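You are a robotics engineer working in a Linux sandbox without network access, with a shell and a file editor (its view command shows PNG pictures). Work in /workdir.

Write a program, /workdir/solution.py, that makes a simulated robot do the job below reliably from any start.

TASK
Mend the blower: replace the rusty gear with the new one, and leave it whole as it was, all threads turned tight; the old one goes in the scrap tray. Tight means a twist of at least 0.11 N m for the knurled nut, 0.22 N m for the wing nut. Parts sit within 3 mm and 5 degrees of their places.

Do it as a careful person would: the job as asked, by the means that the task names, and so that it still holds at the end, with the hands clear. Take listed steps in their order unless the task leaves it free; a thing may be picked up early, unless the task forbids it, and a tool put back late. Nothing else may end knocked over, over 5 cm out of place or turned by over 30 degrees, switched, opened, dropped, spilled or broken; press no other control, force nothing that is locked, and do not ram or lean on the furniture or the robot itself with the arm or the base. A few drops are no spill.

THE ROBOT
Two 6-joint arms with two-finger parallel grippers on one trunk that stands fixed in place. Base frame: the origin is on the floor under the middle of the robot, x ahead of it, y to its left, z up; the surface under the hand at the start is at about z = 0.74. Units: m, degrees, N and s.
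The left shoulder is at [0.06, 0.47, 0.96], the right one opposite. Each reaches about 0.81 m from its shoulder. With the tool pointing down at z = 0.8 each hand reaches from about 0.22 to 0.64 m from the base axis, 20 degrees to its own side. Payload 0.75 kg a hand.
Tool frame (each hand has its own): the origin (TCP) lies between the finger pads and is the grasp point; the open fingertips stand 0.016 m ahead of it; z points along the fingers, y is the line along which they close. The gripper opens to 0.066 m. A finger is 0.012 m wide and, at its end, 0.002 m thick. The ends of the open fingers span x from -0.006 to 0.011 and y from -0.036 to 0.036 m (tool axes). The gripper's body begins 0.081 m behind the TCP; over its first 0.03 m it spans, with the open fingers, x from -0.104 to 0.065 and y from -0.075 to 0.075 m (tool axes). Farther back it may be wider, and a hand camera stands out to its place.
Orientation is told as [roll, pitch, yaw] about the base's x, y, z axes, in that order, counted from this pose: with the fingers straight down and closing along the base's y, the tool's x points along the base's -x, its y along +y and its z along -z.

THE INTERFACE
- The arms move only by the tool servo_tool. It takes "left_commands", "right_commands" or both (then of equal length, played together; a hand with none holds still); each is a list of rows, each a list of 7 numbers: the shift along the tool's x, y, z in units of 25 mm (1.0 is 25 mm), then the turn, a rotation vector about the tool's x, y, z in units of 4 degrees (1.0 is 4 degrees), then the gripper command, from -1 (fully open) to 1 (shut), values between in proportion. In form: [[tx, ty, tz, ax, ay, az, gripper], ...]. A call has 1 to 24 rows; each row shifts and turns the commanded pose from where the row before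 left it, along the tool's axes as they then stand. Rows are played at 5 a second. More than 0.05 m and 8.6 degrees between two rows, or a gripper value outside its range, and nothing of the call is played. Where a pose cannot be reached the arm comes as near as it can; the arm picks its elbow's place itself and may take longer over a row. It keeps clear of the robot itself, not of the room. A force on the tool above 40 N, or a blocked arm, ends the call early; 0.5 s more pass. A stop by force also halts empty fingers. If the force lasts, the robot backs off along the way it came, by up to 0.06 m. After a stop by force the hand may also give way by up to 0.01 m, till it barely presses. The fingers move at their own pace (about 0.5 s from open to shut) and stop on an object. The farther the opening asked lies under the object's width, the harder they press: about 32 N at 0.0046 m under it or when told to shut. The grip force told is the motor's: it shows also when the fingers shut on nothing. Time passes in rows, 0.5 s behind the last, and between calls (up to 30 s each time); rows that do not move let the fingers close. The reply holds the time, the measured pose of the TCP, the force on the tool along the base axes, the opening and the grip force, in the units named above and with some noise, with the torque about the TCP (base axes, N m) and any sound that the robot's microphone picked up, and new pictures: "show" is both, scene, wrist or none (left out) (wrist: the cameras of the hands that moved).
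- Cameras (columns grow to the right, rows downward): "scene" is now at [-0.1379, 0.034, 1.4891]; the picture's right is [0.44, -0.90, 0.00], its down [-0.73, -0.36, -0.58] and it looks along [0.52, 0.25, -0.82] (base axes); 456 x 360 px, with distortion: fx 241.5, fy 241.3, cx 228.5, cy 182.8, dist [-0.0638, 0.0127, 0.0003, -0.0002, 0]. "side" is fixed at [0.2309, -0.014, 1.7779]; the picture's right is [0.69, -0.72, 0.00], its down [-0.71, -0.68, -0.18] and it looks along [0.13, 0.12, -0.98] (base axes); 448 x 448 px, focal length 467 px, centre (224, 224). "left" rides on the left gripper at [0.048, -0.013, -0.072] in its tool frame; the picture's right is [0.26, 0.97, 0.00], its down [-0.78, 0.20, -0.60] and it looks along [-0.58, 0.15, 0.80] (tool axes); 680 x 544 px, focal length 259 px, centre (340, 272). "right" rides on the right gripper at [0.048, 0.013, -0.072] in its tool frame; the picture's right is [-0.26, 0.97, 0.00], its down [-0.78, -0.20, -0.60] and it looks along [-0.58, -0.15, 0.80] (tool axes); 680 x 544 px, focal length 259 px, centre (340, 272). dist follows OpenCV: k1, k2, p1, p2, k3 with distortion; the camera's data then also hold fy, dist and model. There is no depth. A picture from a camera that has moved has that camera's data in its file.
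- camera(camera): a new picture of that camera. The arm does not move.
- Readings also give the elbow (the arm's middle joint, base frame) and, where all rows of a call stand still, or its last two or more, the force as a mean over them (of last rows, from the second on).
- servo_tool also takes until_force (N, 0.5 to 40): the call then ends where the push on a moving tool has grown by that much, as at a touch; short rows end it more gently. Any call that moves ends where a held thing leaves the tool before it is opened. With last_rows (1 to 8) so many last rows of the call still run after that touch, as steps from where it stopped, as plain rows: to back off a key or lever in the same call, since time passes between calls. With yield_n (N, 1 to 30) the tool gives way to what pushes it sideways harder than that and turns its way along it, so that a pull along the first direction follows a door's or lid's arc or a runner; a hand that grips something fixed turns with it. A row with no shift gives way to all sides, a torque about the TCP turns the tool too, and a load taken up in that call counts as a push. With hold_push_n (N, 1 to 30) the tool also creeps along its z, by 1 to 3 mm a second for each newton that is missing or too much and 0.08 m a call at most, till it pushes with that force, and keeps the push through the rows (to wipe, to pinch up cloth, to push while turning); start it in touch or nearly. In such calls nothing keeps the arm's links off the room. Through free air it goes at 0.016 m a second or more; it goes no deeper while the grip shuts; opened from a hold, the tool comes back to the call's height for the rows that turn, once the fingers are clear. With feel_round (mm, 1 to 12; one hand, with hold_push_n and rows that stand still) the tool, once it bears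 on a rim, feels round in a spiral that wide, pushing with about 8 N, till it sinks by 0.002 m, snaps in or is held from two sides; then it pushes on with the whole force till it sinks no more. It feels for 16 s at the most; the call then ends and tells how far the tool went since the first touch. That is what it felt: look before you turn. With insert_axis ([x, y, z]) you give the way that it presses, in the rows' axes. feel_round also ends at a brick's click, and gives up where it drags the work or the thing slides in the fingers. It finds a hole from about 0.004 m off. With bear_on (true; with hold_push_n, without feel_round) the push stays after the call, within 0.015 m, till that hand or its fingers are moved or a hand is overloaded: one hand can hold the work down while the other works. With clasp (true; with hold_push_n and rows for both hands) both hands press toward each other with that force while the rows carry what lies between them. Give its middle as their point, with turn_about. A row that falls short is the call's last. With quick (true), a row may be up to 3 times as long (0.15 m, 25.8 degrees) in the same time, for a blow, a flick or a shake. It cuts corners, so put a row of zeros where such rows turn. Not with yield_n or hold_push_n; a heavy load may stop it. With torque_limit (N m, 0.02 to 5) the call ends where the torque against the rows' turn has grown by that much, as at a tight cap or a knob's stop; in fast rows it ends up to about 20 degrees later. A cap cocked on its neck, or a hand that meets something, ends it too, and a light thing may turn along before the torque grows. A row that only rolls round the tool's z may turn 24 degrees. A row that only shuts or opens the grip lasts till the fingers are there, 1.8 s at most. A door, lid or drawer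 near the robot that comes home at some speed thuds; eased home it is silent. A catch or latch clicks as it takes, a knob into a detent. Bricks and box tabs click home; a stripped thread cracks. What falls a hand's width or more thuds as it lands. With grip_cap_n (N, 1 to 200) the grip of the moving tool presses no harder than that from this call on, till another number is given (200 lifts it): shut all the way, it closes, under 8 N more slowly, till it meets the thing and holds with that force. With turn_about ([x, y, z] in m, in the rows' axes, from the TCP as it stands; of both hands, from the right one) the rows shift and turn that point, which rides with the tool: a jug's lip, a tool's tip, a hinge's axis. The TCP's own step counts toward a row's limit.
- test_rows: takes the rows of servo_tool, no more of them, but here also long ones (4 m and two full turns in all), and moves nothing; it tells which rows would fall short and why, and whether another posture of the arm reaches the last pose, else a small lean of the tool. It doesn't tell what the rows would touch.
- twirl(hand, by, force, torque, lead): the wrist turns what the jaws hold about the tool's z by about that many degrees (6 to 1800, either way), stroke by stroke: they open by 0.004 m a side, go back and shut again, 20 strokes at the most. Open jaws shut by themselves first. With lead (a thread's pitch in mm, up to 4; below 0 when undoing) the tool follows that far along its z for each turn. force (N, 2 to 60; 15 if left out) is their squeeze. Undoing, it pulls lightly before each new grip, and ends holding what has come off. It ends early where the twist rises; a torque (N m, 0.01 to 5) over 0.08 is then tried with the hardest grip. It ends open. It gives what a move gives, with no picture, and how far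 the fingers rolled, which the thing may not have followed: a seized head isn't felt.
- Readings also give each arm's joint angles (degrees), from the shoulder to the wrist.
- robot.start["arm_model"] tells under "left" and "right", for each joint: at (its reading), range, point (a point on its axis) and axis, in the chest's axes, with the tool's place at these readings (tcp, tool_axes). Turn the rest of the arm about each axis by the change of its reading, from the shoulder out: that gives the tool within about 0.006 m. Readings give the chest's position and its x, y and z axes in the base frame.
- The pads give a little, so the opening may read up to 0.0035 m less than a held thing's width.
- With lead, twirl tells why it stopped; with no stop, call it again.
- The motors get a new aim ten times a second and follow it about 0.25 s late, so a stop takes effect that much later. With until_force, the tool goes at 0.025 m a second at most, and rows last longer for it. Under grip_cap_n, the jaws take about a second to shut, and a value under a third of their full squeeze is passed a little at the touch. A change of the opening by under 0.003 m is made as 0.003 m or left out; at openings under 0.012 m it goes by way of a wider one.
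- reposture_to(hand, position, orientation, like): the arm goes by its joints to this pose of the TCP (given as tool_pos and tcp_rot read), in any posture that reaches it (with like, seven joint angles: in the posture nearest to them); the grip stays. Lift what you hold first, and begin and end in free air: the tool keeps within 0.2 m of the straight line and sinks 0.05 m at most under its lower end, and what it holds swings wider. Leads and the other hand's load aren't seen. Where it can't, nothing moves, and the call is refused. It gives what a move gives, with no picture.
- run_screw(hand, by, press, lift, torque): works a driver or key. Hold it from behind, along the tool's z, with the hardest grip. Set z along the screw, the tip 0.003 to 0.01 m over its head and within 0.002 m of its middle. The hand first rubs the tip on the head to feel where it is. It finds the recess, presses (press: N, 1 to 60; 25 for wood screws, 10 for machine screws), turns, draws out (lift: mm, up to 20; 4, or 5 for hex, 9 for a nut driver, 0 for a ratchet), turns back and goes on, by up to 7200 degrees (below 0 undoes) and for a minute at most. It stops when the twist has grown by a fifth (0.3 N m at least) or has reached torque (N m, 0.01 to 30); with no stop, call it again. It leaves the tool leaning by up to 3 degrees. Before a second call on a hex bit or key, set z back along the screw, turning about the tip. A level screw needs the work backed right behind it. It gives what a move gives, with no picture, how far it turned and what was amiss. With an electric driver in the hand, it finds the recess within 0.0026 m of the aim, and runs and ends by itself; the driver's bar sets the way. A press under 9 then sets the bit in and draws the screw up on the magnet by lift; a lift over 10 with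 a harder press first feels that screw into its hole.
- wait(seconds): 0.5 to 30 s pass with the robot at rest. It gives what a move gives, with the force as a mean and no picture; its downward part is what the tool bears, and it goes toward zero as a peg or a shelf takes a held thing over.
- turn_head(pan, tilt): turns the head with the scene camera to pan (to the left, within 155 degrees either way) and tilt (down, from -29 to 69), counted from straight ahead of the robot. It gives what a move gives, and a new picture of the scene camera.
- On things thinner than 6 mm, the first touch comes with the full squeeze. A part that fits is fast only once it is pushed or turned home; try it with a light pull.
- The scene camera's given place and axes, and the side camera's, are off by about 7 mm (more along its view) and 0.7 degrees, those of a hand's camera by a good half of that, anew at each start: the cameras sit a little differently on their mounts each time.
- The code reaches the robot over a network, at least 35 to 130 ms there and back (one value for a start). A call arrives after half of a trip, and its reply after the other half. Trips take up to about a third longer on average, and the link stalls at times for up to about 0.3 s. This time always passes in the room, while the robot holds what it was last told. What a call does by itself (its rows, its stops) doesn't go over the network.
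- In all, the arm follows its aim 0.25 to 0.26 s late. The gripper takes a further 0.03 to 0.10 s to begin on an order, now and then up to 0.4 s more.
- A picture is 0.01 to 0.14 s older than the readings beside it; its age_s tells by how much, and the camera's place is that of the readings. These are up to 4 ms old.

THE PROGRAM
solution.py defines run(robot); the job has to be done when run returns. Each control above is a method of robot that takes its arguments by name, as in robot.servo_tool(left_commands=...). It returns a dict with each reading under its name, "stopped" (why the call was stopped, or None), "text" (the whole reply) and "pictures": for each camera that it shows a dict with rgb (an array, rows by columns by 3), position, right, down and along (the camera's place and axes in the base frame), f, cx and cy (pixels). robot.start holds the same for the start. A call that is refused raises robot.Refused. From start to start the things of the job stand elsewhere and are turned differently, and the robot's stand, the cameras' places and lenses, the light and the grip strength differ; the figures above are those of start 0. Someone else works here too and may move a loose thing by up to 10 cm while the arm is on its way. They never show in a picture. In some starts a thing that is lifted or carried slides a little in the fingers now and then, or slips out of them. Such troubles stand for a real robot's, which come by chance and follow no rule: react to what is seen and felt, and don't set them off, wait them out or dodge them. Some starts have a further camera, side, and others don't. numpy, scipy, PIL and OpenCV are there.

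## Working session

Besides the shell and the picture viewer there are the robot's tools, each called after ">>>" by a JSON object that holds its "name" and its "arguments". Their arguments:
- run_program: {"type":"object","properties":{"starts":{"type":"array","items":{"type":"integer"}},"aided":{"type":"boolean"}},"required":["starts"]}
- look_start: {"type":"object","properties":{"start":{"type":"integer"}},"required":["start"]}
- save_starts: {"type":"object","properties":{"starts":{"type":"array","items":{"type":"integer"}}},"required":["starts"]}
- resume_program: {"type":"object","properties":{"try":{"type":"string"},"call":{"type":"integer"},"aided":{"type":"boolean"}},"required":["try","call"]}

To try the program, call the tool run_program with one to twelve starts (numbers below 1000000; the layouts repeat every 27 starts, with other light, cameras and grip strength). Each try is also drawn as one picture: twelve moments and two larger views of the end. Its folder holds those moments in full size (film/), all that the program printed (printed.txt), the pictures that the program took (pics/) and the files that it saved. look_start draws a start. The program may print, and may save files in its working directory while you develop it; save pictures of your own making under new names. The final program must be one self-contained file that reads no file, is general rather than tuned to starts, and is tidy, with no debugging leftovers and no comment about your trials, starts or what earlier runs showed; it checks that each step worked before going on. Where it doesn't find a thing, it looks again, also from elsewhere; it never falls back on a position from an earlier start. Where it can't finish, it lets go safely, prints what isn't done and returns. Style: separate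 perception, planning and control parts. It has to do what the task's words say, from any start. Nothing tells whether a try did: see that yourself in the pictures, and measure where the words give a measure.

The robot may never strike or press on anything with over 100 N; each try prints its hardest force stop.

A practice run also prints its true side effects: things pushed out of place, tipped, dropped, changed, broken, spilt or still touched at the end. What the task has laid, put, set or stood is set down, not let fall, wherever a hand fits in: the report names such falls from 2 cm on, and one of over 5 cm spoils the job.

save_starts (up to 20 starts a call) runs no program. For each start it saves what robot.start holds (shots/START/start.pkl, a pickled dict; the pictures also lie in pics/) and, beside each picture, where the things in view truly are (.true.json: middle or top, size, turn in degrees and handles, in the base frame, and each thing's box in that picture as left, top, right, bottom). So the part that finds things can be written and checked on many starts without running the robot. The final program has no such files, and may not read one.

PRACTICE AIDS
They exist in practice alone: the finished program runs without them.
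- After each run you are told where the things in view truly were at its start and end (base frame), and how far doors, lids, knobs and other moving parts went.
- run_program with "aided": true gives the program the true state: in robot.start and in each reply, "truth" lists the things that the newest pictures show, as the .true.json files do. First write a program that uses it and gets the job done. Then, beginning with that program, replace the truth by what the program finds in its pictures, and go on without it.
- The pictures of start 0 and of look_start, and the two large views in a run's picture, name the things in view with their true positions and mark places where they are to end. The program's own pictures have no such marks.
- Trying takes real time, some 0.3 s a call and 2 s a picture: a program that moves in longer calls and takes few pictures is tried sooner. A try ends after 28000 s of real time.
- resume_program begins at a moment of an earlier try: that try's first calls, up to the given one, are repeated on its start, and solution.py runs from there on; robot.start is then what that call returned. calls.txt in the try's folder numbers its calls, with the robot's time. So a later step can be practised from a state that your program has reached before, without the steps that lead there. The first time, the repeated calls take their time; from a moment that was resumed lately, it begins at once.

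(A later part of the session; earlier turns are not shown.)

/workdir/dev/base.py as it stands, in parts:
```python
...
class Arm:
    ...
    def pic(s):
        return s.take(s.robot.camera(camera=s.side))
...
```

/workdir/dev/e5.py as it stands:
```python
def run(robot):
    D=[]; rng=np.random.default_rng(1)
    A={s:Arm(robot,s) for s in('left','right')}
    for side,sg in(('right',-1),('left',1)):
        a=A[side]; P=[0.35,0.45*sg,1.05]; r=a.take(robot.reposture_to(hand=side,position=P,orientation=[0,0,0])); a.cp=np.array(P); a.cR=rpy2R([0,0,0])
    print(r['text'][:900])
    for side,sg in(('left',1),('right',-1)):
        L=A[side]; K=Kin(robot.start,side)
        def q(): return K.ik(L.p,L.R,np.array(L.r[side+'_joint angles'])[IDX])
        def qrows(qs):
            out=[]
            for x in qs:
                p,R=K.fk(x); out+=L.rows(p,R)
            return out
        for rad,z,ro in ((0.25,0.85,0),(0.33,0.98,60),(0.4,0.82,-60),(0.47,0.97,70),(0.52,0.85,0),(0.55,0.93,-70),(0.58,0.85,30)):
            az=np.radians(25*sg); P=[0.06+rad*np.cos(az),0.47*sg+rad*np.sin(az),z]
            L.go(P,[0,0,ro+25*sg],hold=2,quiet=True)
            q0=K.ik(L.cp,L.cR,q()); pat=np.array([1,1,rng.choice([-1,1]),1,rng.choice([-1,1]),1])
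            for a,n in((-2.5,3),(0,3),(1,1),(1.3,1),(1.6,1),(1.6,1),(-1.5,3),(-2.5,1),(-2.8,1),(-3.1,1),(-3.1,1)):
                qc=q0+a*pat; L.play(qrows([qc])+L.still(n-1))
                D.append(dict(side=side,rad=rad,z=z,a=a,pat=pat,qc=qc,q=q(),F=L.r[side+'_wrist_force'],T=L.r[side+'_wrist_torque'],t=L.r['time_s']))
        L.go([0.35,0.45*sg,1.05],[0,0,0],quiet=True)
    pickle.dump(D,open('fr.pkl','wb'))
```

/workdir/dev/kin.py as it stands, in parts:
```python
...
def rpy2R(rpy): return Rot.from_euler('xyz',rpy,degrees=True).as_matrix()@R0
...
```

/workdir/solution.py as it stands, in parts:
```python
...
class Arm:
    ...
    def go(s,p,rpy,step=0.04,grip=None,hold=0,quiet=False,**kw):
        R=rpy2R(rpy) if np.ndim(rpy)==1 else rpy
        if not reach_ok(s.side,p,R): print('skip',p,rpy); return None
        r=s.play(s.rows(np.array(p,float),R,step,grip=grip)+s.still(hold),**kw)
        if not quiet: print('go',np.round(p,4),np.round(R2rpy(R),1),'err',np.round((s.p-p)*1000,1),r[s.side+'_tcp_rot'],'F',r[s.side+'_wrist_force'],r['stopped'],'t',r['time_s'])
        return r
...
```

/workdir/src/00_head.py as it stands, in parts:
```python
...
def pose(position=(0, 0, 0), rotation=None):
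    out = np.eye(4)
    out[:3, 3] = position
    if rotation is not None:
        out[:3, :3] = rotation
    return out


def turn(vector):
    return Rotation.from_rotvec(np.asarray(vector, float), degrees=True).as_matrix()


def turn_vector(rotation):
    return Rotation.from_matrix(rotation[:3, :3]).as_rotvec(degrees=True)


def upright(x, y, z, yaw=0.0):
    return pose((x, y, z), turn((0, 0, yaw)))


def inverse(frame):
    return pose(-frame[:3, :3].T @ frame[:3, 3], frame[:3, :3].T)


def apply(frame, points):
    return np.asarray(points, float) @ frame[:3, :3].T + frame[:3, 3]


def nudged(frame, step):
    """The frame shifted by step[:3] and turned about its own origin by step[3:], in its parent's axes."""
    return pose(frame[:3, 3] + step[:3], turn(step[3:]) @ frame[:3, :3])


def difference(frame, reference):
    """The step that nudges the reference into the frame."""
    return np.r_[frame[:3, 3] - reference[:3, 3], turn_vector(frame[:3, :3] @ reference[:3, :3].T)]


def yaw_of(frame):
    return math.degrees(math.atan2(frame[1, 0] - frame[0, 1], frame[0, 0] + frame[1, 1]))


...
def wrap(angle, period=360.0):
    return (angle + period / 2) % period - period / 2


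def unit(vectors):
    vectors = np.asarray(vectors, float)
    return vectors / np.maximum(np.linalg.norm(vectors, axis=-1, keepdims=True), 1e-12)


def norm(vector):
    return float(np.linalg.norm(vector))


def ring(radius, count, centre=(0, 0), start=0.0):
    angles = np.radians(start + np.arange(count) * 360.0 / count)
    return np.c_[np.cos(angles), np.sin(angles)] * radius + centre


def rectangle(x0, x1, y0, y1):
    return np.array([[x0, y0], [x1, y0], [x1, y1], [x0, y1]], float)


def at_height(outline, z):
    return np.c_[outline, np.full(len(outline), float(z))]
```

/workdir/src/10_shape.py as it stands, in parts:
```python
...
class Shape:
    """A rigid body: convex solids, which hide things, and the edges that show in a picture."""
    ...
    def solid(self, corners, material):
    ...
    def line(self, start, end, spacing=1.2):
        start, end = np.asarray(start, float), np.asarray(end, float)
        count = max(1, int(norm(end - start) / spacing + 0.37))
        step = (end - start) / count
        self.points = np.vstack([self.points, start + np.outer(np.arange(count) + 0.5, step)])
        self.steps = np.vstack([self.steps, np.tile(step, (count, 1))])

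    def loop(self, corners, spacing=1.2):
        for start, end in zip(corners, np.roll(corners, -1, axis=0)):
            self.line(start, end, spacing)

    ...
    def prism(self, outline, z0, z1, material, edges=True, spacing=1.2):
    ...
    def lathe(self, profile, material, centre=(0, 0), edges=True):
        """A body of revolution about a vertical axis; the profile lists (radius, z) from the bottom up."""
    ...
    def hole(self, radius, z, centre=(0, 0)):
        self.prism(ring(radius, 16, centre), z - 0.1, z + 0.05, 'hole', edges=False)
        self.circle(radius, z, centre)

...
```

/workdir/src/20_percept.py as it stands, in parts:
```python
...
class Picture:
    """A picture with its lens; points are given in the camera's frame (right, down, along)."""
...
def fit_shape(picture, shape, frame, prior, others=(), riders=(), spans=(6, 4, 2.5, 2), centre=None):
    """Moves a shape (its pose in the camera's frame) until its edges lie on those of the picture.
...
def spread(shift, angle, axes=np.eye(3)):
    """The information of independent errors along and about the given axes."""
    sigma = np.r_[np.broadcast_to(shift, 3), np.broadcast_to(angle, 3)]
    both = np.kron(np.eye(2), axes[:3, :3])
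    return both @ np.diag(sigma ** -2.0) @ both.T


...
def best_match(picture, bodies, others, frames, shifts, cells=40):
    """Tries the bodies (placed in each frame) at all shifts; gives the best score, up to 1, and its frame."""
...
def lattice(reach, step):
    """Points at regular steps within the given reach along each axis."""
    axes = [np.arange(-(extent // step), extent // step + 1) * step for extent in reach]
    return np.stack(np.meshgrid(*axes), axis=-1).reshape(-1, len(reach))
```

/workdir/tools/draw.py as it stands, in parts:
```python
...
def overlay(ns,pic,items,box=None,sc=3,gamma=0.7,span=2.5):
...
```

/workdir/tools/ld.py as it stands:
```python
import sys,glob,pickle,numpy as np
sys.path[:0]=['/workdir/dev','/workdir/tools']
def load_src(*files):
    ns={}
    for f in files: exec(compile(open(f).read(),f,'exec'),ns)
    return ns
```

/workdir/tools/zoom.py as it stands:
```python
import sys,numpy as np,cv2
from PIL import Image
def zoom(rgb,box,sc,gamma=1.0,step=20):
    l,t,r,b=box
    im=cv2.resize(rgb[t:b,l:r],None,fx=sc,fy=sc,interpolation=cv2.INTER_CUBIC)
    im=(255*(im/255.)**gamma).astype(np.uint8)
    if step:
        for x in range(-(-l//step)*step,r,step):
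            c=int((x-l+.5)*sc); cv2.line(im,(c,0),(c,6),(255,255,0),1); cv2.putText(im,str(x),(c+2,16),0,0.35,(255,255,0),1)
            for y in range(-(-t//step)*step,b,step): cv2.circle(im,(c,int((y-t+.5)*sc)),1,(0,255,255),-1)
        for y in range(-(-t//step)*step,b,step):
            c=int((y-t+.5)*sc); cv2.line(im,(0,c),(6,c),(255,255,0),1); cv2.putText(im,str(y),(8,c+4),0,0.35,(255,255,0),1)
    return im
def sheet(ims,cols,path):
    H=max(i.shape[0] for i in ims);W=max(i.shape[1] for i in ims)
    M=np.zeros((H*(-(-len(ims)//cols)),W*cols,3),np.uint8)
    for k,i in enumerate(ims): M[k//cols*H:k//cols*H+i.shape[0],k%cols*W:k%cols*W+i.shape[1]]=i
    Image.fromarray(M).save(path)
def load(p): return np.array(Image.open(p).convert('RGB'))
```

```bash
cd /workdir; python -c "
import pickle;G=pickle.load(open('out/G.pkl','rb'));print({k:round(v,2) for k,v in G.items()})"
cat > src/15_parts.py <<'E'


TABLE_TOP = 740.0
POST_X, GEAR_X, FAN_X, STUD_XS = -40.0, 0.5, 39.5, (-86.0, 70.0)


def finger_outline(opening, length=1.0):
    """The tapering ends of both fingers in the tool's frame; length is the share of the taper to model."""
    shape = Shape()
    for side in (-1, 1):
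        mirror, apart = np.array([1, side, 1]), np.array([0, opening / 2, 0])
        tip = (at_height(rectangle(-2.0, 7.9, 0.0, 1.9), FINGERTIP) + apart) * mirror
        root = (np.array([[-19.7, 4.8, -35], [18.4, 5.9, -35], [18.4, 23.4, -35], [-19.7, 23.4, -35]]) + apart) * mirror
        root = tip + (root - tip) * length
        rest = [(x, y, z) for x, z in ((24, -38), (24, -64), (-30, -64), (-21, -38)) for y in (5, 28)]
        shape.solid(np.vstack([tip, root]), 'finger')
        shape.solid(np.vstack([root, (rest + apart) * mirror]), 'unknown')
        shape.loop(tip, 1.0)
        for start, end in zip(tip[::2], root[::2]):
            shape.line(start, start + 0.8 * (end - start), 1.0)
    return shape


def finger_screen(side):
    """What one finger hides, with a small margin, from its inner face outward."""
    shape, mirror = Shape(), np.array([1, side, 1])
    waist = [(-21, 4.3, -35), (19, 5.2, -35), (19.5, 24.5, -35), (-21, 24.5, -35)]
    root = [(x, y, z) for x, z in ((24, -45), (24, -56), (19.5, -62), (19.5, -80), (-30, -60), (-30, -80))
            for y in (5.5, 27)]
    shape.solid(np.vstack([at_height(rectangle(-2.4, 8.3, -0.2, 2.2), FINGERTIP + 0.3), waist]) * mirror, 'unknown')
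    shape.solid(np.vstack([waist, root]) * mirror, 'unknown')
    return shape


def housing_shape():
    shape = Shape()
    shape.lathe([(97, 0), (101, 4), (101, 22), (106, 22), (106, 28), (101, 28), (101, 46), (97, 50)], 'green')
    for centre in ring(88, 8, start=22):
        shape.prism(ring(4.6, 6, centre, 30), 50, 53, 'bolt')
    shape.prism(rectangle(-35, 35, -72, -48), 50, 50.3, 'label')
    shape.solid([(x, 60 + y, 26 + z) for x in (40, 146) for y, z in ring(25, 12)], 'green')
    for x in STUD_XS:
        shape.lathe([(8, 50), (8, 86)], 'iron', (x, 0))
        shape.lathe([(3.2, 86), (3.2, 102)], 'steel', (x, 0), False)
    shape.lathe([(5, 50), (5, 140)], 'steel', (POST_X, 0), False)
    for x in (GEAR_X, FAN_X):
        shape.lathe([(3, 50), (3, 93)], 'steel', (x, 0), False)
    shape.lathe([(14, 52), (14, 62)], 'unknown', (FAN_X, 0), False)
    return shape


def gear_shape(material):
    shape = Shape()
    shape.lathe([(25, 0), (25, 8), (13, 8), (13, 18), (7, 18), (7, 33)], material)
    return shape


def wheel_shape():
    shape = Shape()
    shape.lathe([(28, 0), (28, 8), (12, 8), (12, 56)], 'iron')
    shape.prism(rectangle(-8, 8, -8, 8), 56, 68, 'iron')
    return shape


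def bridge_shape():
    shape = Shape()
    shape.prism(rectangle(-92, 92, -19, 19), 0, 8, 'green')
    for x in (GEAR_X, FAN_X):
        shape.hole(4.6, 8, (x + 8, 0))
    return shape


def wing_nut_shape():
    shape = Shape()
    shape.lathe([(9.4, 0), (7.8, 11.2)], 'steel')
    shape.hole(4.3, 11.2)
    for side in (-1, 1):
        shape.solid([(side * x, y, z) for x, z in ((8, 1), (8, 12), (14, 24), (22, 24), (22, 14)) for y in (-1.8, 1.8)], 'steel')
    return shape


def crank_shape():
    shape = Shape()
    shape.prism(rectangle(-16, 16, -16, 16), 0, 13, 'iron')
    shape.prism(rectangle(16, 88, -9, 9), 0, 12, 'iron')
    shape.lathe([(11, 12), (12, 58)], 'handle', (78, 0))
    return shape


def knurled_nut_shape():
    shape = Shape()
    shape.lathe([(10.5, 0), (10.5, 4), (15, 4), (15, 14), (13, 17)], 'brass')
    return shape


FINGERTIP = 16.0
FINGER_SCREENS = {side: finger_screen(side) for side in (-1, 1)}
HOUSING = housing_shape()
E
cat > src/30_kin.py <<'E'


class Chain:
    """An arm's six joints as the robot's model tells them."""

    JOINTS = [0, 1, 3, 4, 5, 6]

    def __init__(self, start, side):
        model, chest = start['arm_model'][side], np.asarray(start['chest position'], float)
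        self.zero = np.array(model['at'], float)[self.JOINTS]
        self.limits = np.array(model['range'], float)[self.JOINTS]
        self.points = (np.array(model['point'], float)[self.JOINTS] + chest) * 1000
        self.axes = unit(np.array(model['axis'], float)[self.JOINTS])
        self.crosses = np.array([np.cross(np.eye(3), axis) for axis in self.axes])
        self.tool = pose((np.asarray(model['tcp']) + chest) * 1000,
                         Rotation.from_matrix(np.array(model['tool_axes']).T).as_matrix())
        self.shoulder = self.points[1]
        self.wrist = apply(inverse(self.tool), self.points[4])
        self.span = norm(self.points[2] - self.shoulder) + norm(self.points[4] - self.points[2])

    def motion(self, joints):
        """The tool's pose, and the nudge that a degree of each joint gives it."""
        frame, axes, points = np.eye(4), [], []
        for axis, point, cross, angle in zip(self.axes, self.points, self.crosses, np.radians(joints - self.zero)):
            axes.append(frame[:3, :3] @ axis)
            points.append(apply(frame, point))
            rotation = np.eye(3) + math.sin(angle) * cross + (1 - math.cos(angle)) * cross @ cross
            frame = frame @ pose(point - rotation @ point, rotation)
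        frame = frame @ self.tool
        return frame, np.vstack([np.radians(np.cross(axes, frame[:3, 3] - points)).T, np.transpose(axes)])

    def forward(self, joints):
        return self.motion(joints)[0]

    def solve(self, target, seed):
        joints = np.array(seed, float)
        for _ in range(40):
            frame, slopes = self.motion(joints)
            step = np.linalg.solve(slopes.T @ slopes + 1e-4 * np.eye(6), slopes.T @ difference(target, frame))
            joints += step * min(1.0, 15 / max(np.abs(step).max(), 1e-9))
            if np.abs(step).max() < 1e-3:
                break
        return joints

    def slack(self, tool):
        """How much farther the wrist could go from the shoulder."""
        return self.span - norm(apply(tool, self.wrist) - self.shoulder)


class Calibration:
    """Learns from sightings of the housing where an arm's tool and camera truly are (a Kalman filter)."""

    OFFSET, SAG, LOCAL, MOUNT, HOUSING = slice(0, 6), slice(6, 8), slice(8, 14), slice(14, 20), slice(20, 26)
    LOCAL_SPREAD = np.array([0.1, 0.12, 0.15, 0.25, 0.25, 0.25])

    def __init__(self, chain, mount, housing):
        self.chain, self.told_mount, self.first_housing = chain, mount, housing
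        self.state, self.last_joints = np.zeros(26), None
        self.covariance = np.diag(np.r_[1.5, 1.5, 1.5, 4, 3, 3, 0.7, 0.7, self.LOCAL_SPREAD,
                                        4, 4, 4, 0.4, 0.4, 0.4, 30, 30, 1, 0.02, 0.02, 8] ** 2)

    @property
    def mount(self):
        return nudged(self.told_mount, self.state[self.MOUNT])

    @property
    def housing(self):
        return nudged(self.first_housing, self.state[self.HOUSING])

    def offsets(self, joints, state=None):
        state = self.state if state is None else state
        upper, fore = math.sin(math.radians(joints[1] + 11)), math.cos(math.radians(joints[1] + joints[2] - 90))
        offsets = state[self.OFFSET] + state[self.LOCAL]
        offsets[1:3] += state[self.SAG] * (0.6 * upper + 0.5 * fore - 0.7, fore - 1.0)
        return offsets

    def tool(self, joints, state=None):
        return self.chain.forward(joints + self.offsets(joints, state))

    def joints_for(self, tool, seed):
        true_joints = self.chain.solve(tool, seed + self.offsets(seed))
        return true_joints - self.offsets(true_joints - self.offsets(seed))

    def housing_in_camera(self, joints, state):
        camera = self.tool(joints, state) @ nudged(self.told_mount, state[self.MOUNT])
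        return inverse(camera) @ nudged(self.first_housing, state[self.HOUSING])

    def slopes(self, predict, state):
        here = predict(state)
        return here, np.array([difference(predict(state + step), here) for step in np.eye(26) * 0.01]).T * 100

    def expect_housing(self, joints):
        """Where the housing should appear from these joint readings, and the covariance of that."""
        if self.last_joints is not None:
            kept = np.ones(26)
            kept[self.LOCAL] = math.exp(-norm((joints - self.last_joints) / (25, 25, 40, 30, 30, 120)) - 0.03)
            self.state *= kept
            self.covariance *= np.outer(kept, kept)
            self.covariance[self.LOCAL, self.LOCAL] += np.diag(self.LOCAL_SPREAD ** 2 * (1 - kept[self.LOCAL] ** 2))
        self.last_joints = joints
        expected, slopes = self.slopes(lambda state: self.housing_in_camera(joints, state), self.state)
        return expected, slopes @ self.covariance @ slopes.T

    def update(self, predict, fit):
        state, prior = self.state, np.linalg.inv(self.covariance)
        for _ in range(3):
            expected, slopes = self.slopes(predict, state)
            information = prior + slopes.T @ fit.information @ slopes
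            pull = slopes.T @ fit.information @ difference(fit.pose, expected) - prior @ (state - self.state)
            state = state + np.linalg.solve(information, pull)
        self.state, self.covariance = state, np.linalg.inv(information)

    def saw_housing(self, joints, fit):
        self.update(lambda state: self.housing_in_camera(joints, state), fit)

    def saw_fingers(self, fit):
        self.update(lambda state: inverse(nudged(self.told_mount, state[self.MOUNT])), fit)

    def doubt_housing(self, shift, angle):
        self.covariance[self.HOUSING, self.HOUSING] += np.diag([shift, shift, 0, 0, 0, angle]) ** 2
E
cat > /tmp/a.py <<'E'
import sys,time; sys.path.insert(0,'/workdir/tools')
from ld import *
from zoom import *; from draw import overlay
ns=load_src('src/00_head.py','src/10_shape.py','src/15_parts.py','src/20_percept.py','src/30_kin.py'); globals().update(ns)
from kin import rpy2R
np.set_printoptions(precision=2,suppress=True,linewidth=200)
RID=[(gear_shape('rust'),upright(.5,0,52)),(wheel_shape(),upright(-40,0,62)),(bridge_shape(),upright(-8,0,86)),(wing_nut_shape(),upright(-86,0,94)),(wing_nut_shape(),upright(70,0,94)),(crank_shape(),upright(-40,0,117,-90)),(knurled_nut_shape(),upright(-40,0,131))]
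BACK=Shape(); BACK.prism(rectangle(-900,900,-900,900),200,210,'hole',False); BACK=[(BACK,np.eye(4))]
run,st,side,usef=sys.argv[1],sys.argv[2],sys.argv[3],int(sys.argv[4])
L=pickle.load(open(f'runs/{run}/log.pkl','rb')); S=pickle.load(open(f'shots/{st}/start.pkl','rb')); ch=Chain(S,side)
sc=Picture(S['pictures']['scene']); t=time.time(); C=inverse(sc.told)
score,f=best_match(sc,[(HOUSING,np.eye(4))]+RID,[],[C@upright(420,0,740,y) for y in range(0,360,12)],lattice((250,500,0),8)@C[:3,:3].T)
H=sc.told@f; print(score,H[:3,3],yaw_of(H),time.time()-t)
cal=None; ims=[]
for i,r in enumerate(L):
    if side not in r['pictures']: continue
    t=time.time(); pic=Picture(r['pictures'][side]); tool=pose(np.array(r[side+'_tool_pos'])*1000,rpy2R(r[side+'_tcp_rot']))
    q=ch.solve(tool,np.array(r[side+'_joint angles'])[ch.JOINTS]); op=r[side+'_opening']*1000
    first=cal is None
    if first:
        cal=Calibration(ch,inverse(tool)@pic.told,H); T=inverse(cal.mount)
        s_,f0=best_match(pic,[(finger_outline(op,.35),np.eye(4))],[],[T],lattice((12,12,14),1.),70)
        ff=fit_shape(pic,finger_outline(op),f0,spread(4,.3),BACK,centre=T); print('fingers',ff.support,np.sqrt(np.diag(np.linalg.inv(ff.information))))
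        if usef: cal.saw_fingers(ff)
    oth=[(FINGER_SCREENS[s],inverse(cal.mount)@pose((0,s*op/2,0))) for s in(-1,1)]
    E,P=cal.expect_housing(q); g=E; sd=np.sqrt(np.diag(P))
    if sd[:3].max()>6:
        C=inverse(cal.tool(q)@cal.mount)
        s_,g=best_match(pic,[(HOUSING,np.eye(4))]+RID,oth,[E@upright(0,0,0,y) for y in range(-16,17,4)],lattice((60,60,24),3)@C[:3,:3].T); print('coarse',s_)
    fit=fit_shape(pic,HOUSING,g,np.linalg.inv(P*4),oth,RID,spans=(8,6,4,3,2.5,2) if sd[:3].max()>2 else (4,2.5,2),centre=E)
    if fit.support>0.4: cal.saw_housing(q,fit)
    print(i,'sup %.2f len %d'%(fit.support,fit.length),'innov',difference(fit.pose,E),'sd',sd,'fit sd',np.sqrt(np.diag(np.linalg.inv(fit.information+1e-4*np.eye(6))))[[2,3]],'%.1fs'%(time.time()-t))
    if i in(0,8,20,29,35,40): ims.append(overlay(ns,pic,[(HOUSING,fit.pose,oth+[(s,fit.pose@f) for s,f in RID])],None,520))
print('off',cal.state[:8],'mount',difference(cal.mount,inverse(ff.pose)),np.sqrt(np.diag(cal.covariance))[14:20],cal.housing[:3,3],yaw_of(cal.housing))
sheet(ims,3,'out/a.png')
E
python /tmp/a.py 005_start4 4 left 0
```

```text
{'top': 50, 'rt': np.float64(96.97), 'rb': np.float64(100.93), 'zb': np.float64(45.94), 'rf': np.float64(105.91), 'zf0': np.float64(20.5), 'zf1': np.float64(28.08), 'zf2': 28, 'rbolt': np.float64(88.0), 'hexr': np.float64(4.57), 'hbolt': np.float64(3.03), 'boltph': np.float64(22.01), 'lx0': np.float64(-35.1), 'lx1': np.float64(35.08), 'ly0': np.float64(-72.07), 'ly1': np.float64(-47.93), 'lz': np.float64(50.32), 'xa': -86, 'xb': 70, 'xpost': np.float64(-40.01), 'xfan': np.float64(39.49), 'xg': np.float64(0.5), 'rpil': np.float64(7.9), 'bx0': np.float64(-100.08), 'bx1': np.float64(83.98), 'bw': np.float64(19.0), 'bz0': np.float64(86.12), 'bz1': np.float64(93.84), 'rh':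 np.float64(4.6), 'wr0': np.float64(9.33), 'wr1': np.float64(7.81), 'wh': np.float64(11.15), 'wrh': np.float64(4.3), 'kr': np.float64(14.7), 'kz0': np.float64(135.05), 'kz1': np.float64(145.21), 'kr1': np.float64(13.04), 'kz2': np.float64(148.15), 'krn': np.float64(10.46), 'rsh': np.float64(11.85), 'rfan': 11, 'zfan0': 52, 'zfan1': 61}
0.47273397314928345 [404.  64. 740.] -84.00000000000003 5.220399856567383
fingers 0.9941435869416937 [0.11 0.12 0.26 0.22 0.38 0.09]
coarse 0.5441416122888815
0 sup 0.85 len 781 innov [30.99 13.15 21.18 -3.77  0.59  6.58] sd [45.69 44.85 31.46  3.96  6.04  7.31] fit sd [0.96 0.58] 4.0s
1 sup 0.85 len 781 innov [ 0.09  0.06 -0.02 -0.09  0.15  0.09] sd [0.92 0.86 1.02 0.57 0.64 0.52] fit sd [0.96 0.57] 0.1s
2 sup 0.91 len 924 innov [ 1.53  3.26  1.46 -0.11 -0.11  0.08] sd [4.62 5.53 4.04 0.51 0.59 0.51] fit sd [0.34 0.34] 0.1s
3 sup 0.91 len 872 innov [-0.02 -0.13 -0.11  0.02  0.    0.01] sd [0.67 0.63 0.53 0.28 0.34 0.29] fit sd [0.37 0.38] 0.1s
4 sup 0.90 len 883 innov [ 0.1  -0.01 -0.11  0.02 -0.03  0.02] sd [0.65 0.61 0.49 0.23 0.28 0.25] fit sd [0.37 0.37] 0.1s
5 sup 0.91 len 888 innov [-0.01  0.19  0.1  -0.   -0.   -0.03] sd [0.69 0.64 0.5  0.2  0.24 0.22] fit sd [0.38 0.39] 0.1s
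6 sup 0.92 len 852 innov [-0.09  0.05  0.04  0.01 -0.01 -0.02] sd [0.62 0.58 0.46 0.18 0.22 0.19] fit sd [0.4 0.4] 0.1s
7 sup 0.91 len 927 innov [-0.2  -0.21 -0.1   0.04 -0.02 -0.01] sd [0.69 0.64 0.5  0.18 0.2  0.19] fit sd [0.35 0.35] 0.1s
8 sup 0.90 len 897 innov [ 0.05  0.64  0.34 -0.02  0.03 -0.06] sd [1.67 1.44 1.09 0.23 0.27 0.26] fit sd [0.28 0.32] 0.1s
9 sup 0.92 len 958 innov [ 1.64  0.97  0.76 -0.16  0.14  0.  ] sd [3.4  3.   2.01 0.38 0.32 0.32] fit sd [0.28 0.32] 0.1s
10 sup 0.91 len 963 innov [ 0.55  0.74  0.12 -0.23  0.08  0.08] sd [2.21 2.19 1.28 0.45 0.36 0.33] fit sd [0.31 0.36] 0.1s
11 sup 0.91 len 1094 innov [ 0.15  0.11  0.21 -0.19  0.02  0.06] sd [2.01 1.9  1.23 0.43 0.36 0.32] fit sd [0.26 0.3 ] 0.1s
12 sup 0.91 len 881 innov [ 0.09  0.13  0.14 -0.07  0.06  0.07] sd [1.93 1.58 1.36 0.34 0.34 0.3 ] fit sd [0.29 0.32] 0.0s
13 sup 0.91 len 1083 innov [ 0.21  0.01  0.18 -0.11  0.09 -0.01] sd [1.7  1.69 1.06 0.28 0.26 0.26] fit sd [0.26 0.3 ] 0.1s
14 sup 0.90 len 949 innov [ 0.05  0.25  0.11 -0.06  0.01 -0.  ] sd [1.6  1.82 0.94 0.27 0.22 0.24] fit sd [0.31 0.37] 0.1s
15 sup 0.92 len 946 innov [ 0.44 -0.14  0.05  0.02  0.07  0.04] sd [1.65 1.75 0.98 0.26 0.23 0.24] fit sd [0.29 0.32] 0.1s
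16 sup 0.92 len 939 innov [-0.02  0.01  0.08  0.05  0.08 -0.13] sd [1.77 1.55 1.16 0.24 0.27 0.25] fit sd [0.26 0.31] 0.1s
17 sup 0.91 len 861 innov [-0.08 -0.07 -0.03  0.07 -0.12  0.07] sd [1.76 1.35 1.41 0.27 0.28 0.25] fit sd [0.35 0.45] 0.1s
18 sup 0.95 len 897 innov [ 0.19 -0.03  0.09  0.05  0.01  0.04] sd [1.66 1.25 1.62 0.31 0.27 0.23] fit sd [0.26 0.42] 0.0s
19 sup 0.91 len 861 innov [ 0.13 -0.26 -0.11  0.09  0.01  0.  ] sd [1.69 1.29 1.38 0.25 0.26 0.23] fit sd [0.34 0.45] 0.0s
20 sup 0.92 len 943 innov [-0.27  0.14  0.1  -0.   -0.05 -0.03] sd [1.7  1.5  1.13 0.23 0.25 0.24] fit sd [0.26 0.31] 0.1s
21 sup 0.95 len 719 innov [-0.14  0.87 -0.09 -0.01  0.03 -0.1 ] sd [1.9  1.75 1.34 0.24 0.26 0.27] fit sd [0.28 0.36] 0.0s
22 sup 0.88 len 997 innov [ 0.42 -0.29  0.25  0.04 -0.03  0.18] sd [2.37 2.37 1.72 0.29 0.33 0.3 ] fit sd [0.28 0.25] 0.1s
23 sup 0.92 len 590 innov [-0.52  0.28 -0.25 -0.01 -0.11  0.01] sd [1.8  1.56 1.28 0.24 0.26 0.26] fit sd [0.36 0.4 ] 0.0s
24 sup 0.93 len 1036 innov [ 1.06 -0.43  1.01  0.08  0.2  -0.05] sd [2.3  1.9  1.37 0.26 0.29 0.28] fit sd [0.34 0.27] 0.1s
25 sup 0.88 len 1053 innov [ 0.37 -0.49  0.47  0.07  0.06  0.  ] sd [1.55 1.35 0.92 0.19 0.23 0.22] fit sd [0.5  0.29] 0.1s
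26 sup 0.87 len 967 innov [ 0.64  0.6   0.46  0.03  0.11 -0.16] sd [2.4  2.22 1.65 0.25 0.32 0.31] fit sd [0.47 0.36] 0.1s
27 sup 0.90 len 831 innov [-0.47 -0.51 -0.66  0.03 -0.16  0.15] sd [2.82 2.39 1.73 0.28 0.33 0.3 ] fit sd [0.47 0.43] 0.1s
28 sup 0.87 len 876 innov [ 1.93 -0.79  1.15  0.13  0.26  0.04] sd [2.55 2.17 1.33 0.26 0.31 0.29] fit sd [0.76 0.35] 0.1s
29 sup 0.84 len 824 innov [ 0.76  0.71  0.73  0.    0.11 -0.08] sd [1.9  1.54 1.1  0.22 0.28 0.29] fit sd [0.63 0.3 ] 0.1s
30 sup 0.90 len 903 innov [ 0.24 -0.02  1.04  0.07  0.01 -0.13] sd [1.35 1.11 0.91 0.19 0.25 0.25] fit sd [0.43 0.28] 0.1s
31 sup 0.86 len 995 innov [ 0.59  0.65  0.79  0.02  0.09 -0.14] sd [1.32 1.02 0.87 0.18 0.25 0.23] fit sd [0.27 0.19] 0.1s
32 sup 0.73 len 840 innov [ 1.01 -0.01  1.6   0.05  0.15 -0.07] sd [1.88 1.5  1.23 0.2  0.32 0.31] fit sd [0.32 0.17] 0.1s
33 sup 0.84 len 829 innov [ 0.14 -1.61  0.33  0.16  0.01  0.13] sd [2.38 2.12 1.34 0.26 0.31 0.3 ] fit sd [0.75 0.34] 0.1s
34 sup 0.83 len 724 innov [ 1.83  1.54 -0.29 -0.12  0.17  0.03] sd [2.28 2.82 1.07 0.35 0.27 0.34] fit sd [0.83 0.35] 0.1s
35 sup 0.79 len 740 innov [ 0.53  0.23 -0.42  0.02  0.05 -0.06] sd [1.32 1.89 0.77 0.27 0.21 0.3 ] fit sd [0.54 0.25] 0.1s
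36 sup 0.72 len 762 innov [ 1.3   0.39 -0.28  0.02  0.12 -0.08] sd [1.07 1.62 0.62 0.24 0.19 0.27] fit sd [0.46 0.18] 0.1s
37 sup 0.64 len 620 innov [ 2.56  1.35 -0.37 -0.09  0.34  0.05] sd [1.91 2.33 0.99 0.27 0.3  0.35] fit sd [0.64 0.19] 0.1s
38 sup 0.62 len 691 innov [ 1.99  1.89 -0.22 -0.1   0.11  0.2 ] sd [2.25 2.22 1.38 0.27 0.34 0.36] fit sd [0.41 0.2 ] 0.1s
39 sup 0.84 len 796 innov [-0.7   0.56  0.05 -0.04 -0.04  0.02] sd [2.32 2.84 1.03 0.33 0.27 0.32] fit sd [0.9  0.42] 0.1s
off [-0.16 -0.2  -0.45  4.83 -1.09  2.04 -0.16 -0.37] mount [-0.14  0.42  0.83  0.16  0.05  0.21] [0.42 0.55 0.94 0.09 0.08 0.4 ] [399.96  60.2  740.15] -87.15321071233532
```

View /workdir/out/a.png

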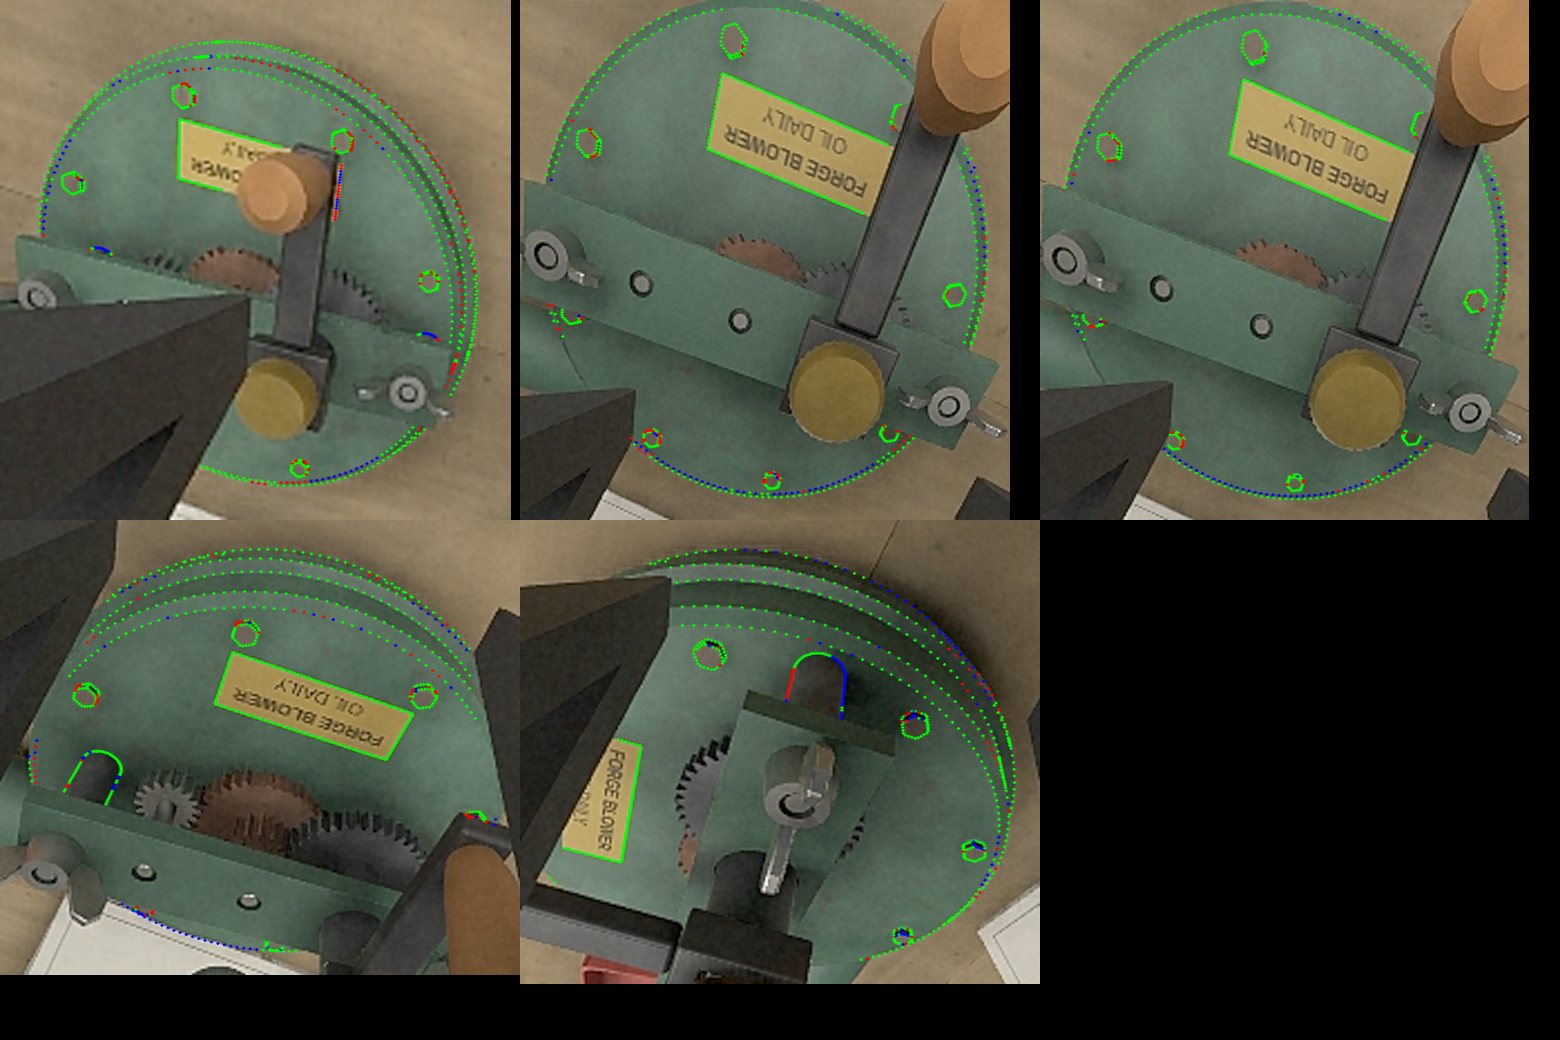

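```bash
cd /workdir; cat > src/50_control.py <<'E'


# ======================================================================================
# Control
# ======================================================================================

class Trouble(Exception):
    """A step did not work."""


class Arm:
    """One arm. Poses given to it are true poses of the tool; it makes up for offsets and joint friction."""

    def __init__(self, robot, side):
        self.robot, self.side, self.chain = robot, side, Chain(robot.start, side)
        self.calibration, self.gap = None, FULL_OPENING
        self.lag_trim = {1: np.zeros(6), -1: np.zeros(6)}
        self.read(robot.start)
        self.aim = self.joints

    def read(self, reply):
        def reading(name):
            return np.asarray(reply[f'{self.side}_{name}'], float)

        rotation = Rotation.from_euler('xyz', reading('tcp_rot'), degrees=True).as_matrix() @ TOOL_DOWN
        self.told = pose(reading('tool_pos') * 1000, rotation)
        self.joints = self.chain.solve(self.told, reading('joint angles')[Chain.JOINTS])
        self.force, self.torque = reading('wrist_force'), reading('wrist_torque')
        self.opening, self.squeeze = 1000 * float(reading('opening')), float(reading('finger_force'))
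        self.reply = reply

    @property
    def tool(self):
        return self.calibration.tool(self.joints)

    def joints_for(self, tool):
        seed = self.joints.copy()
        seed[5] += self.chain.roll_sign * yaw_of(inverse(self.tool) @ tool)
        joints = self.calibration.joints_for(tool, seed)
        joints[5] = wrap(joints[5])
        return joints

    def lags(self, joints, direction):
        """How far the aim of each joint has to lead it for it to turn in this direction (1 or -1)."""
        reach = norm((apply(self.chain.forward(joints), self.chain.wrist) - self.chain.shoulder)[:2]) / 1000
        usual = {1: (0.15, 0.35 - 1.15 * reach, -0.05, 0.2, 0.35, 0.15),
                 -1: (-0.19, -0.45 - 4.2 * reach, -0.85, -0.15, -0.2, -0.2)}[direction]
        return usual + self.lag_trim[direction]

    def rest_at(self, position, yaw=0.0):
        """Goes to a pose in free air by a call that also makes the commanded pose known."""
        self.read(self.robot.reposture_to(hand=self.side, position=list(np.asarray(position) / 1000),
                                          orientation=[0.0, 0.0, yaw]))
        self.aim = self.chain.solve(pose(position, turn((0, 0, yaw)) @ TOOL_DOWN), self.joints)

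    def play(self, aims, **options):
        """Plays one row for each aim (six joint angles). False if the robot stopped short."""
        for first in range(0, len(aims), 24):
            rows, last = [], self.chain.forward(self.aim)
            for aim in aims[first:first + 24]:
                following = self.chain.forward(aim)
                step, last = inverse(last) @ following, following
                rows.append([*(step[:3, 3] / 25), *(turn_vector(step) / 4), 1 - 2 * self.gap / FULL_OPENING])
            self.read(self.robot.servo_tool(**{f'{self.side}_commands': np.array(rows).tolist()}, **options))
            if self.reply['stopped'] or 'out of reach' in self.reply['text']:
                self.aim = self.joints
                return False
            self.aim = aims[first:first + 24][-1]
        return True

    def ramp(self, aim, shift=30.0, angle=7.5, least=1):
        """Aims that lead from the present one to this, with the tool on a straight line."""
        start, end = self.chain.forward(self.aim), self.chain.forward(aim)
        change = aim - self.aim
        swing = math.hypot(abs(change[5] - change[0]), norm(turn_vector(start.T[:3, :3] @ end[:3, :3])[:2]))
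        count = max(least, math.ceil(max(norm(end[:3, 3] - start[:3, 3]) / shift, swing / angle)))
        aims = []
        for share in np.arange(1, count) / count:
            guess = self.aim + share * change
            position = start[:3, 3] + share * (end[:3, 3] - start[:3, 3])
            aims.append(self.chain.solve(pose(position, self.chain.forward(guess)[:3, :3]), guess))
        return aims + [aim]

    def step(self, target, shift=4.0):
        """One move toward the target, with each joint's aim leading it by its friction."""
        start, slopes = self.joints, self.chain.motion(self.joints)[1][:3]
        wanted = self.joints_for(target) - start
        idle = np.abs(wanted) < (0, 0, 0, 0.4, 0.3, 0.3)
        wanted[:3] += np.linalg.solve(slopes[:, :3].T @ slopes[:, :3] + 0.5 * np.eye(3),
                                      slopes[:, :3].T @ slopes[:, idle] @ wanted[idle])
        idle |= np.abs(wanted) * np.linalg.norm(slopes, axis=0) < (0.12, 0.4, 0.15, 0, 0, 0)
        wanted[idle] = 0
        high, low = self.lags(start + wanted, 1), self.lags(start + wanted, -1)
        margin = np.minimum((high - low) / 2, 0.15)
        lead = np.where(idle, np.clip(self.aim - start, low + margin, high - margin), np.where(wanted > 0, high, low))
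        count = math.ceil(norm(slopes @ wanted) / shift + 1e-6)
        aims = [start + lead + wanted * share / count for share in range(1, count + 1)]
        if not self.play(self.ramp(aims[0]) + aims[1:]):
            return False
        miss = np.clip(start + wanted - self.joints, -0.5, 0.5)
        for direction in (1, -1):
            self.lag_trim[direction] += 0.5 * miss * (wanted * direction > 0)
        return True

    def miss(self, target):
        return difference(target, self.tool)

    def settle(self, target, across=0.35, along=1.0, tries=10):
        for count in range(tries):
            miss = self.miss(target)
            if norm(miss[:2]) < across and abs(miss[2]) < along and norm(miss[3:]) < 0.8:
                break
            self.step(target)
        return count

    def travel(self, target, shift=30.0):
        goal = self.joints_for(target)
        lead = np.where(goal > self.joints, self.lags(goal, 1), self.lags(goal, -1))
        lead = np.where(np.abs(goal - self.joints) > 2, lead, (self.lags(goal, 1) + self.lags(goal, -1)) / 2)
        if not self.play(self.ramp(goal + lead, shift)):
            raise Trouble(f'the {self.side} arm was stopped on its way')

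    def grip(self, gap):
        self.gap = float(np.clip(gap, 0, FULL_OPENING))
        self.play([self.aim] * 2)
E
python - <<'E'
s=open('src/30_kin.py').read()
s=s.replace("        self.shoulder = self.points[1]\n","        self.shoulder, self.roll_sign = self.points[1], np.sign(self.axes[5] @ self.tool[:3, 2])\n")
open('src/30_kin.py','w').write(s)
s=open('src/15_parts.py').read()
s=s.replace("FINGERTIP = 16.0\n","FINGERTIP, FULL_OPENING = 16.0, 66.0\n")
open('src/15_parts.py','w').write(s)
E
cat > dev/e7.py <<'E'

import pickle
def run(robot):
    np.set_printoptions(precision=2,suppress=True,linewidth=200)
    rng=np.random.default_rng(0); D=[]
    for side,sg in(('right',-1),('left',1)):
        A=Arm(robot,side); A.calibration=Calibration(A.chain,np.eye(4),np.eye(4)); A.rest_at((350,450*sg,1050))
        for rad in (340,450,530,585):
            az=np.radians(25*sg); T=pose((60+rad*np.cos(az),470*sg+rad*np.sin(az),880),turn((0,0,rng.uniform(-60,60)))@TOOL_DOWN)
            A.travel(T); n=[A.settle(T)]; e=[A.miss(T)[:3]]
            for k in range(3):
                T=nudged(T,np.r_[rng.normal(0,1,2),0,0,0,0]); n.append(A.settle(T)); e.append(A.miss(T)[:3])
            E=[]
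            for dz in [-4]*8+[4]*8:
                T=nudged(T,np.r_[0,0,dz,0,0,0]); A.step(T); E.append(A.miss(T))
            E=np.array(E); lat=np.linalg.norm(E[:,:2],axis=1)
            print(side[0],rad,n,np.linalg.norm(np.array(e)[:,:2],axis=1),'\n  lat',lat.round(1),'\n  z  ',E[:,2].round(1),'rot',np.abs(E[:,3:]).max().round(1))
        print(A.lag_trim)
        A.travel(pose((350,450*sg,1050),TOOL_DOWN))
E
cat > tools/mk.sh <<'E'
#!/bin/bash
cd /workdir; cat src/*.py "$@" > solution.py; python -c "import ast;ast.parse(open('solution.py').read())"; wc -l solution.py
E
chmod +x tools/mk.sh; tools/mk.sh dev/e7.py
```

```text
791 solution.py
```

>>> {"name": "run_program", "arguments": {"starts": [4], "aided": true}}

```text
start 4: the program ran to its end; ended at 278 s after 311 calls; force stops 0; side effects: none; picture: runs/010_start4/film.png
truly, at the start (base frame, m): blower housing middle [0.404, 0.052, 0.81], turned -86.0 degrees; new gear middle [0.505, 0.27, 0.757], turned -135.0 degrees; crank wheel middle [0.399, 0.112, 0.836], turned -86.0 degrees; gear bridge middle [0.402, 0.08, 0.83], turned -86.0 degrees; crank middle [0.361, 0.11, 0.886], turned -176.0 degrees; knurled nut middle [0.399, 0.112, 0.879], turned -86.0 degrees; wing nut middle [0.396, 0.158, 0.846], turned -86.0 degrees; wing nut middle [0.407, 0.003, 0.846], turned -86.0 degrees; rusty gear middle [0.402, 0.072, 0.808], turned -86.0 degrees; tray top [0.409, -0.175, 0.744], turned -80.0 degrees; scrap tray middle [0.409, -0.175, 0.754], turned -80.0 degrees
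truly, at the end (base frame, m): blower housing middle [0.404, 0.052, 0.81], turned -86.0 degrees; new gear middle [0.505, 0.27, 0.757], turned -135.0 degrees; crank wheel middle [0.399, 0.112, 0.836], turned -86.0 degrees; gear bridge middle [0.402, 0.08, 0.83], turned -86.0 degrees; crank middle [0.361, 0.11, 0.886], turned -176.0 degrees; knurled nut middle [0.399, 0.112, 0.879], turned -86.0 degrees; wing nut middle [0.396, 0.158, 0.846], turned -86.0 degrees; wing nut middle [0.407, 0.003, 0.846], turned -86.0 degrees; rusty gear middle [0.402, 0.072, 0.808], turned -86.0 degrees; tray top [0.409, -0.175, 0.744], turned -80.0 degrees; scrap tray middle [0.409, -0.175, 0.754], turned -80.0 degrees
r 340 [9, 1, 2, 7] [0.11 0.33 0.25 0.29] 
  lat [0.3 0.5 1.1 0.4 0.4 0.2 0.1 0.3 2.4 0.8 1.1 0.3 0.3 0.5 0.3 0.5] 
  z   [-0.  -0.9 -0.7  0.5 -0.7 -0.5 -0.1  0.1 -0.1 -0.7  0.3 -0.2 -0.4  0.6  0.8  0.4] rot 0.5
r 450 [1, 2, 1, 9] [0.14 0.35 0.09 0.3 ] 
  lat [0.2 0.6 0.3 0.4 0.1 0.2 0.1 0.5 0.2 0.4 0.2 0.4 0.2 0.6 0.7 0.3] 
  z   [-0.7  0.7  0.5 -0.9  0.1 -0.   0.2 -0.4  0.  -0.6 -0.6  0.7  0.8 -1.4  0.9 -0.8] rot 0.4
r 530 [9, 1, 2, 3] [0.17 0.3  0.33 0.22] 
  lat [0.7 1.2 0.5 0.3 0.5 0.8 0.3 0.2 0.6 1.2 0.3 0.6 1.1 1.6 0.3 0.5] 
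  z   [-0.1  0.   0.5  0.3 -0.3 -0.8  0.5  0.7  1.5 -1.4  0.4 -0.6 -1.5 -0.2  0.1  0.5] rot 0.4
r 585 [9, 4, 9, 1] [0.7  0.29 0.95 0.15] 
  lat [1.8 2.5 0.5 0.4 0.7 0.5 0.1 0.4 0.6 1.1 1.6 0.6 1.1 1.1 1.4 1.3] 
  z   [ 2.2  2.   0.7 -0.9 -1.   1.   2.5 -3.6  0.   3.6  3.1 -2.4 -0.4 -0.9 -1.2  4.7] rot 0.6
{1: array([-0.09,  0.13, -0.7 ,  0.14,  0.1 ,  0.16]), -1: array([ 0.09,  0.02, -0.49, -0.16,  0.51,  0.17])}
l 340 [4, 2, 0, 3] [0.33 0.29 0.19 0.17] 
  lat [0.9 1.2 0.7 0.2 1.1 0.3 0.2 1.1 0.4 0.4 1.  0.5 0.3 0.1 0.8 0.9] 
  z   [ 0.2  0.1 -0.8  0.2 -0.1 -0.5 -0.3  1.2  0.5  0.8  0.1 -0.2 -0.1  0.6 -0.7  0.3] rot 0.4
l 450 [5, 3, 9, 9] [0.13 0.31 0.98 0.42] 
  lat [1.5 0.2 0.7 1.  1.4 0.7 1.2 0.2 1.6 0.9 1.  0.3 0.7 0.1 0.2 0.8] 
  z   [ 1.2 -0.1 -0.2 -0.7 -0.5 -1.   0.1 -0.2  0.2 -0.3 -0.2  0.1  0.5  0.4  0.6 -0.2] rot 0.5
l 530 [9, 9, 6, 3] [0.16 1.13 0.23 0.33] 
  lat [1.4 0.8 0.2 0.6 0.4 0.6 0.3 0.6 1.1 1.1 0.5 1.1 0.6 0.8 1.  0.7] 
  z   [ 1.4  0.4  0.5 -0.4  0.9 -0.4  0.5  1.  -2.3 -0.7 -1.2 -0.6  1.4  0.2 -2.8 -0.5] rot 0.4
l 585 [9, 3, 9, 9] [0.47 0.19 0.73 1.81] 
  lat [1.4 1.3 1.  0.9 1.4 0.5 0.5 1.  0.9 0.6 0.4 1.3 0.7 0.4 0.2 0.4] 
  z   [ 0.2 -3.   5.3 -2.   4.   0.4 -2.4  1.3  3.4  0.1  1.2 -3.7 -3.7  0.2  2.1  1.5] rot 0.5
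{1: array([-0.06, -0.1 ,  0.49,  0.04, -0.25,  0.2 ]), -1: array([ 0.04, -0.52,  0.37, -0.1 , -0.13, -0.  ])}
```

```bash
cd /workdir; head -14 runs/010_start4/printed.txt
```

```text
r 340 [9, 1, 2, 7] [0.11 0.33 0.25 0.29] 
  lat [0.3 0.5 1.1 0.4 0.4 0.2 0.1 0.3 2.4 0.8 1.1 0.3 0.3 0.5 0.3 0.5] 
  z   [-0.  -0.9 -0.7  0.5 -0.7 -0.5 -0.1  0.1 -0.1 -0.7  0.3 -0.2 -0.4  0.6  0.8  0.4] rot 0.5
r 450 [1, 2, 1, 9] [0.14 0.35 0.09 0.3 ] 
  lat [0.2 0.6 0.3 0.4 0.1 0.2 0.1 0.5 0.2 0.4 0.2 0.4 0.2 0.6 0.7 0.3] 
  z   [-0.7  0.7  0.5 -0.9  0.1 -0.   0.2 -0.4  0.  -0.6 -0.6  0.7  0.8 -1.4  0.9 -0.8] rot 0.4
r 530 [9, 1, 2, 3] [0.17 0.3  0.33 0.22] 
  lat [0.7 1.2 0.5 0.3 0.5 0.8 0.3 0.2 0.6 1.2 0.3 0.6 1.1 1.6 0.3 0.5] 
  z   [-0.1  0.   0.5  0.3 -0.3 -0.8  0.5  0.7  1.5 -1.4  0.4 -0.6 -1.5 -0.2  0.1  0.5] rot 0.4
r 585 [9, 4, 9, 1] [0.7  0.29 0.95 0.15] 
  lat [1.8 2.5 0.5 0.4 0.7 0.5 0.1 0.4 0.6 1.1 1.6 0.6 1.1 1.1 1.4 1.3] 
  z   [ 2.2  2.   0.7 -0.9 -1.   1.   2.5 -3.6  0.   3.6  3.1 -2.4 -0.4 -0.9 -1.2  4.7] rot 0.6
{1: array([-0.09,  0.13, -0.7 ,  0.14,  0.1 ,  0.16]), -1: array([ 0.09,  0.02, -0.49, -0.16,  0.51,  0.17])}
l 340 [4, 2, 0, 3] [0.33 0.29 0.19 0.17] 
```

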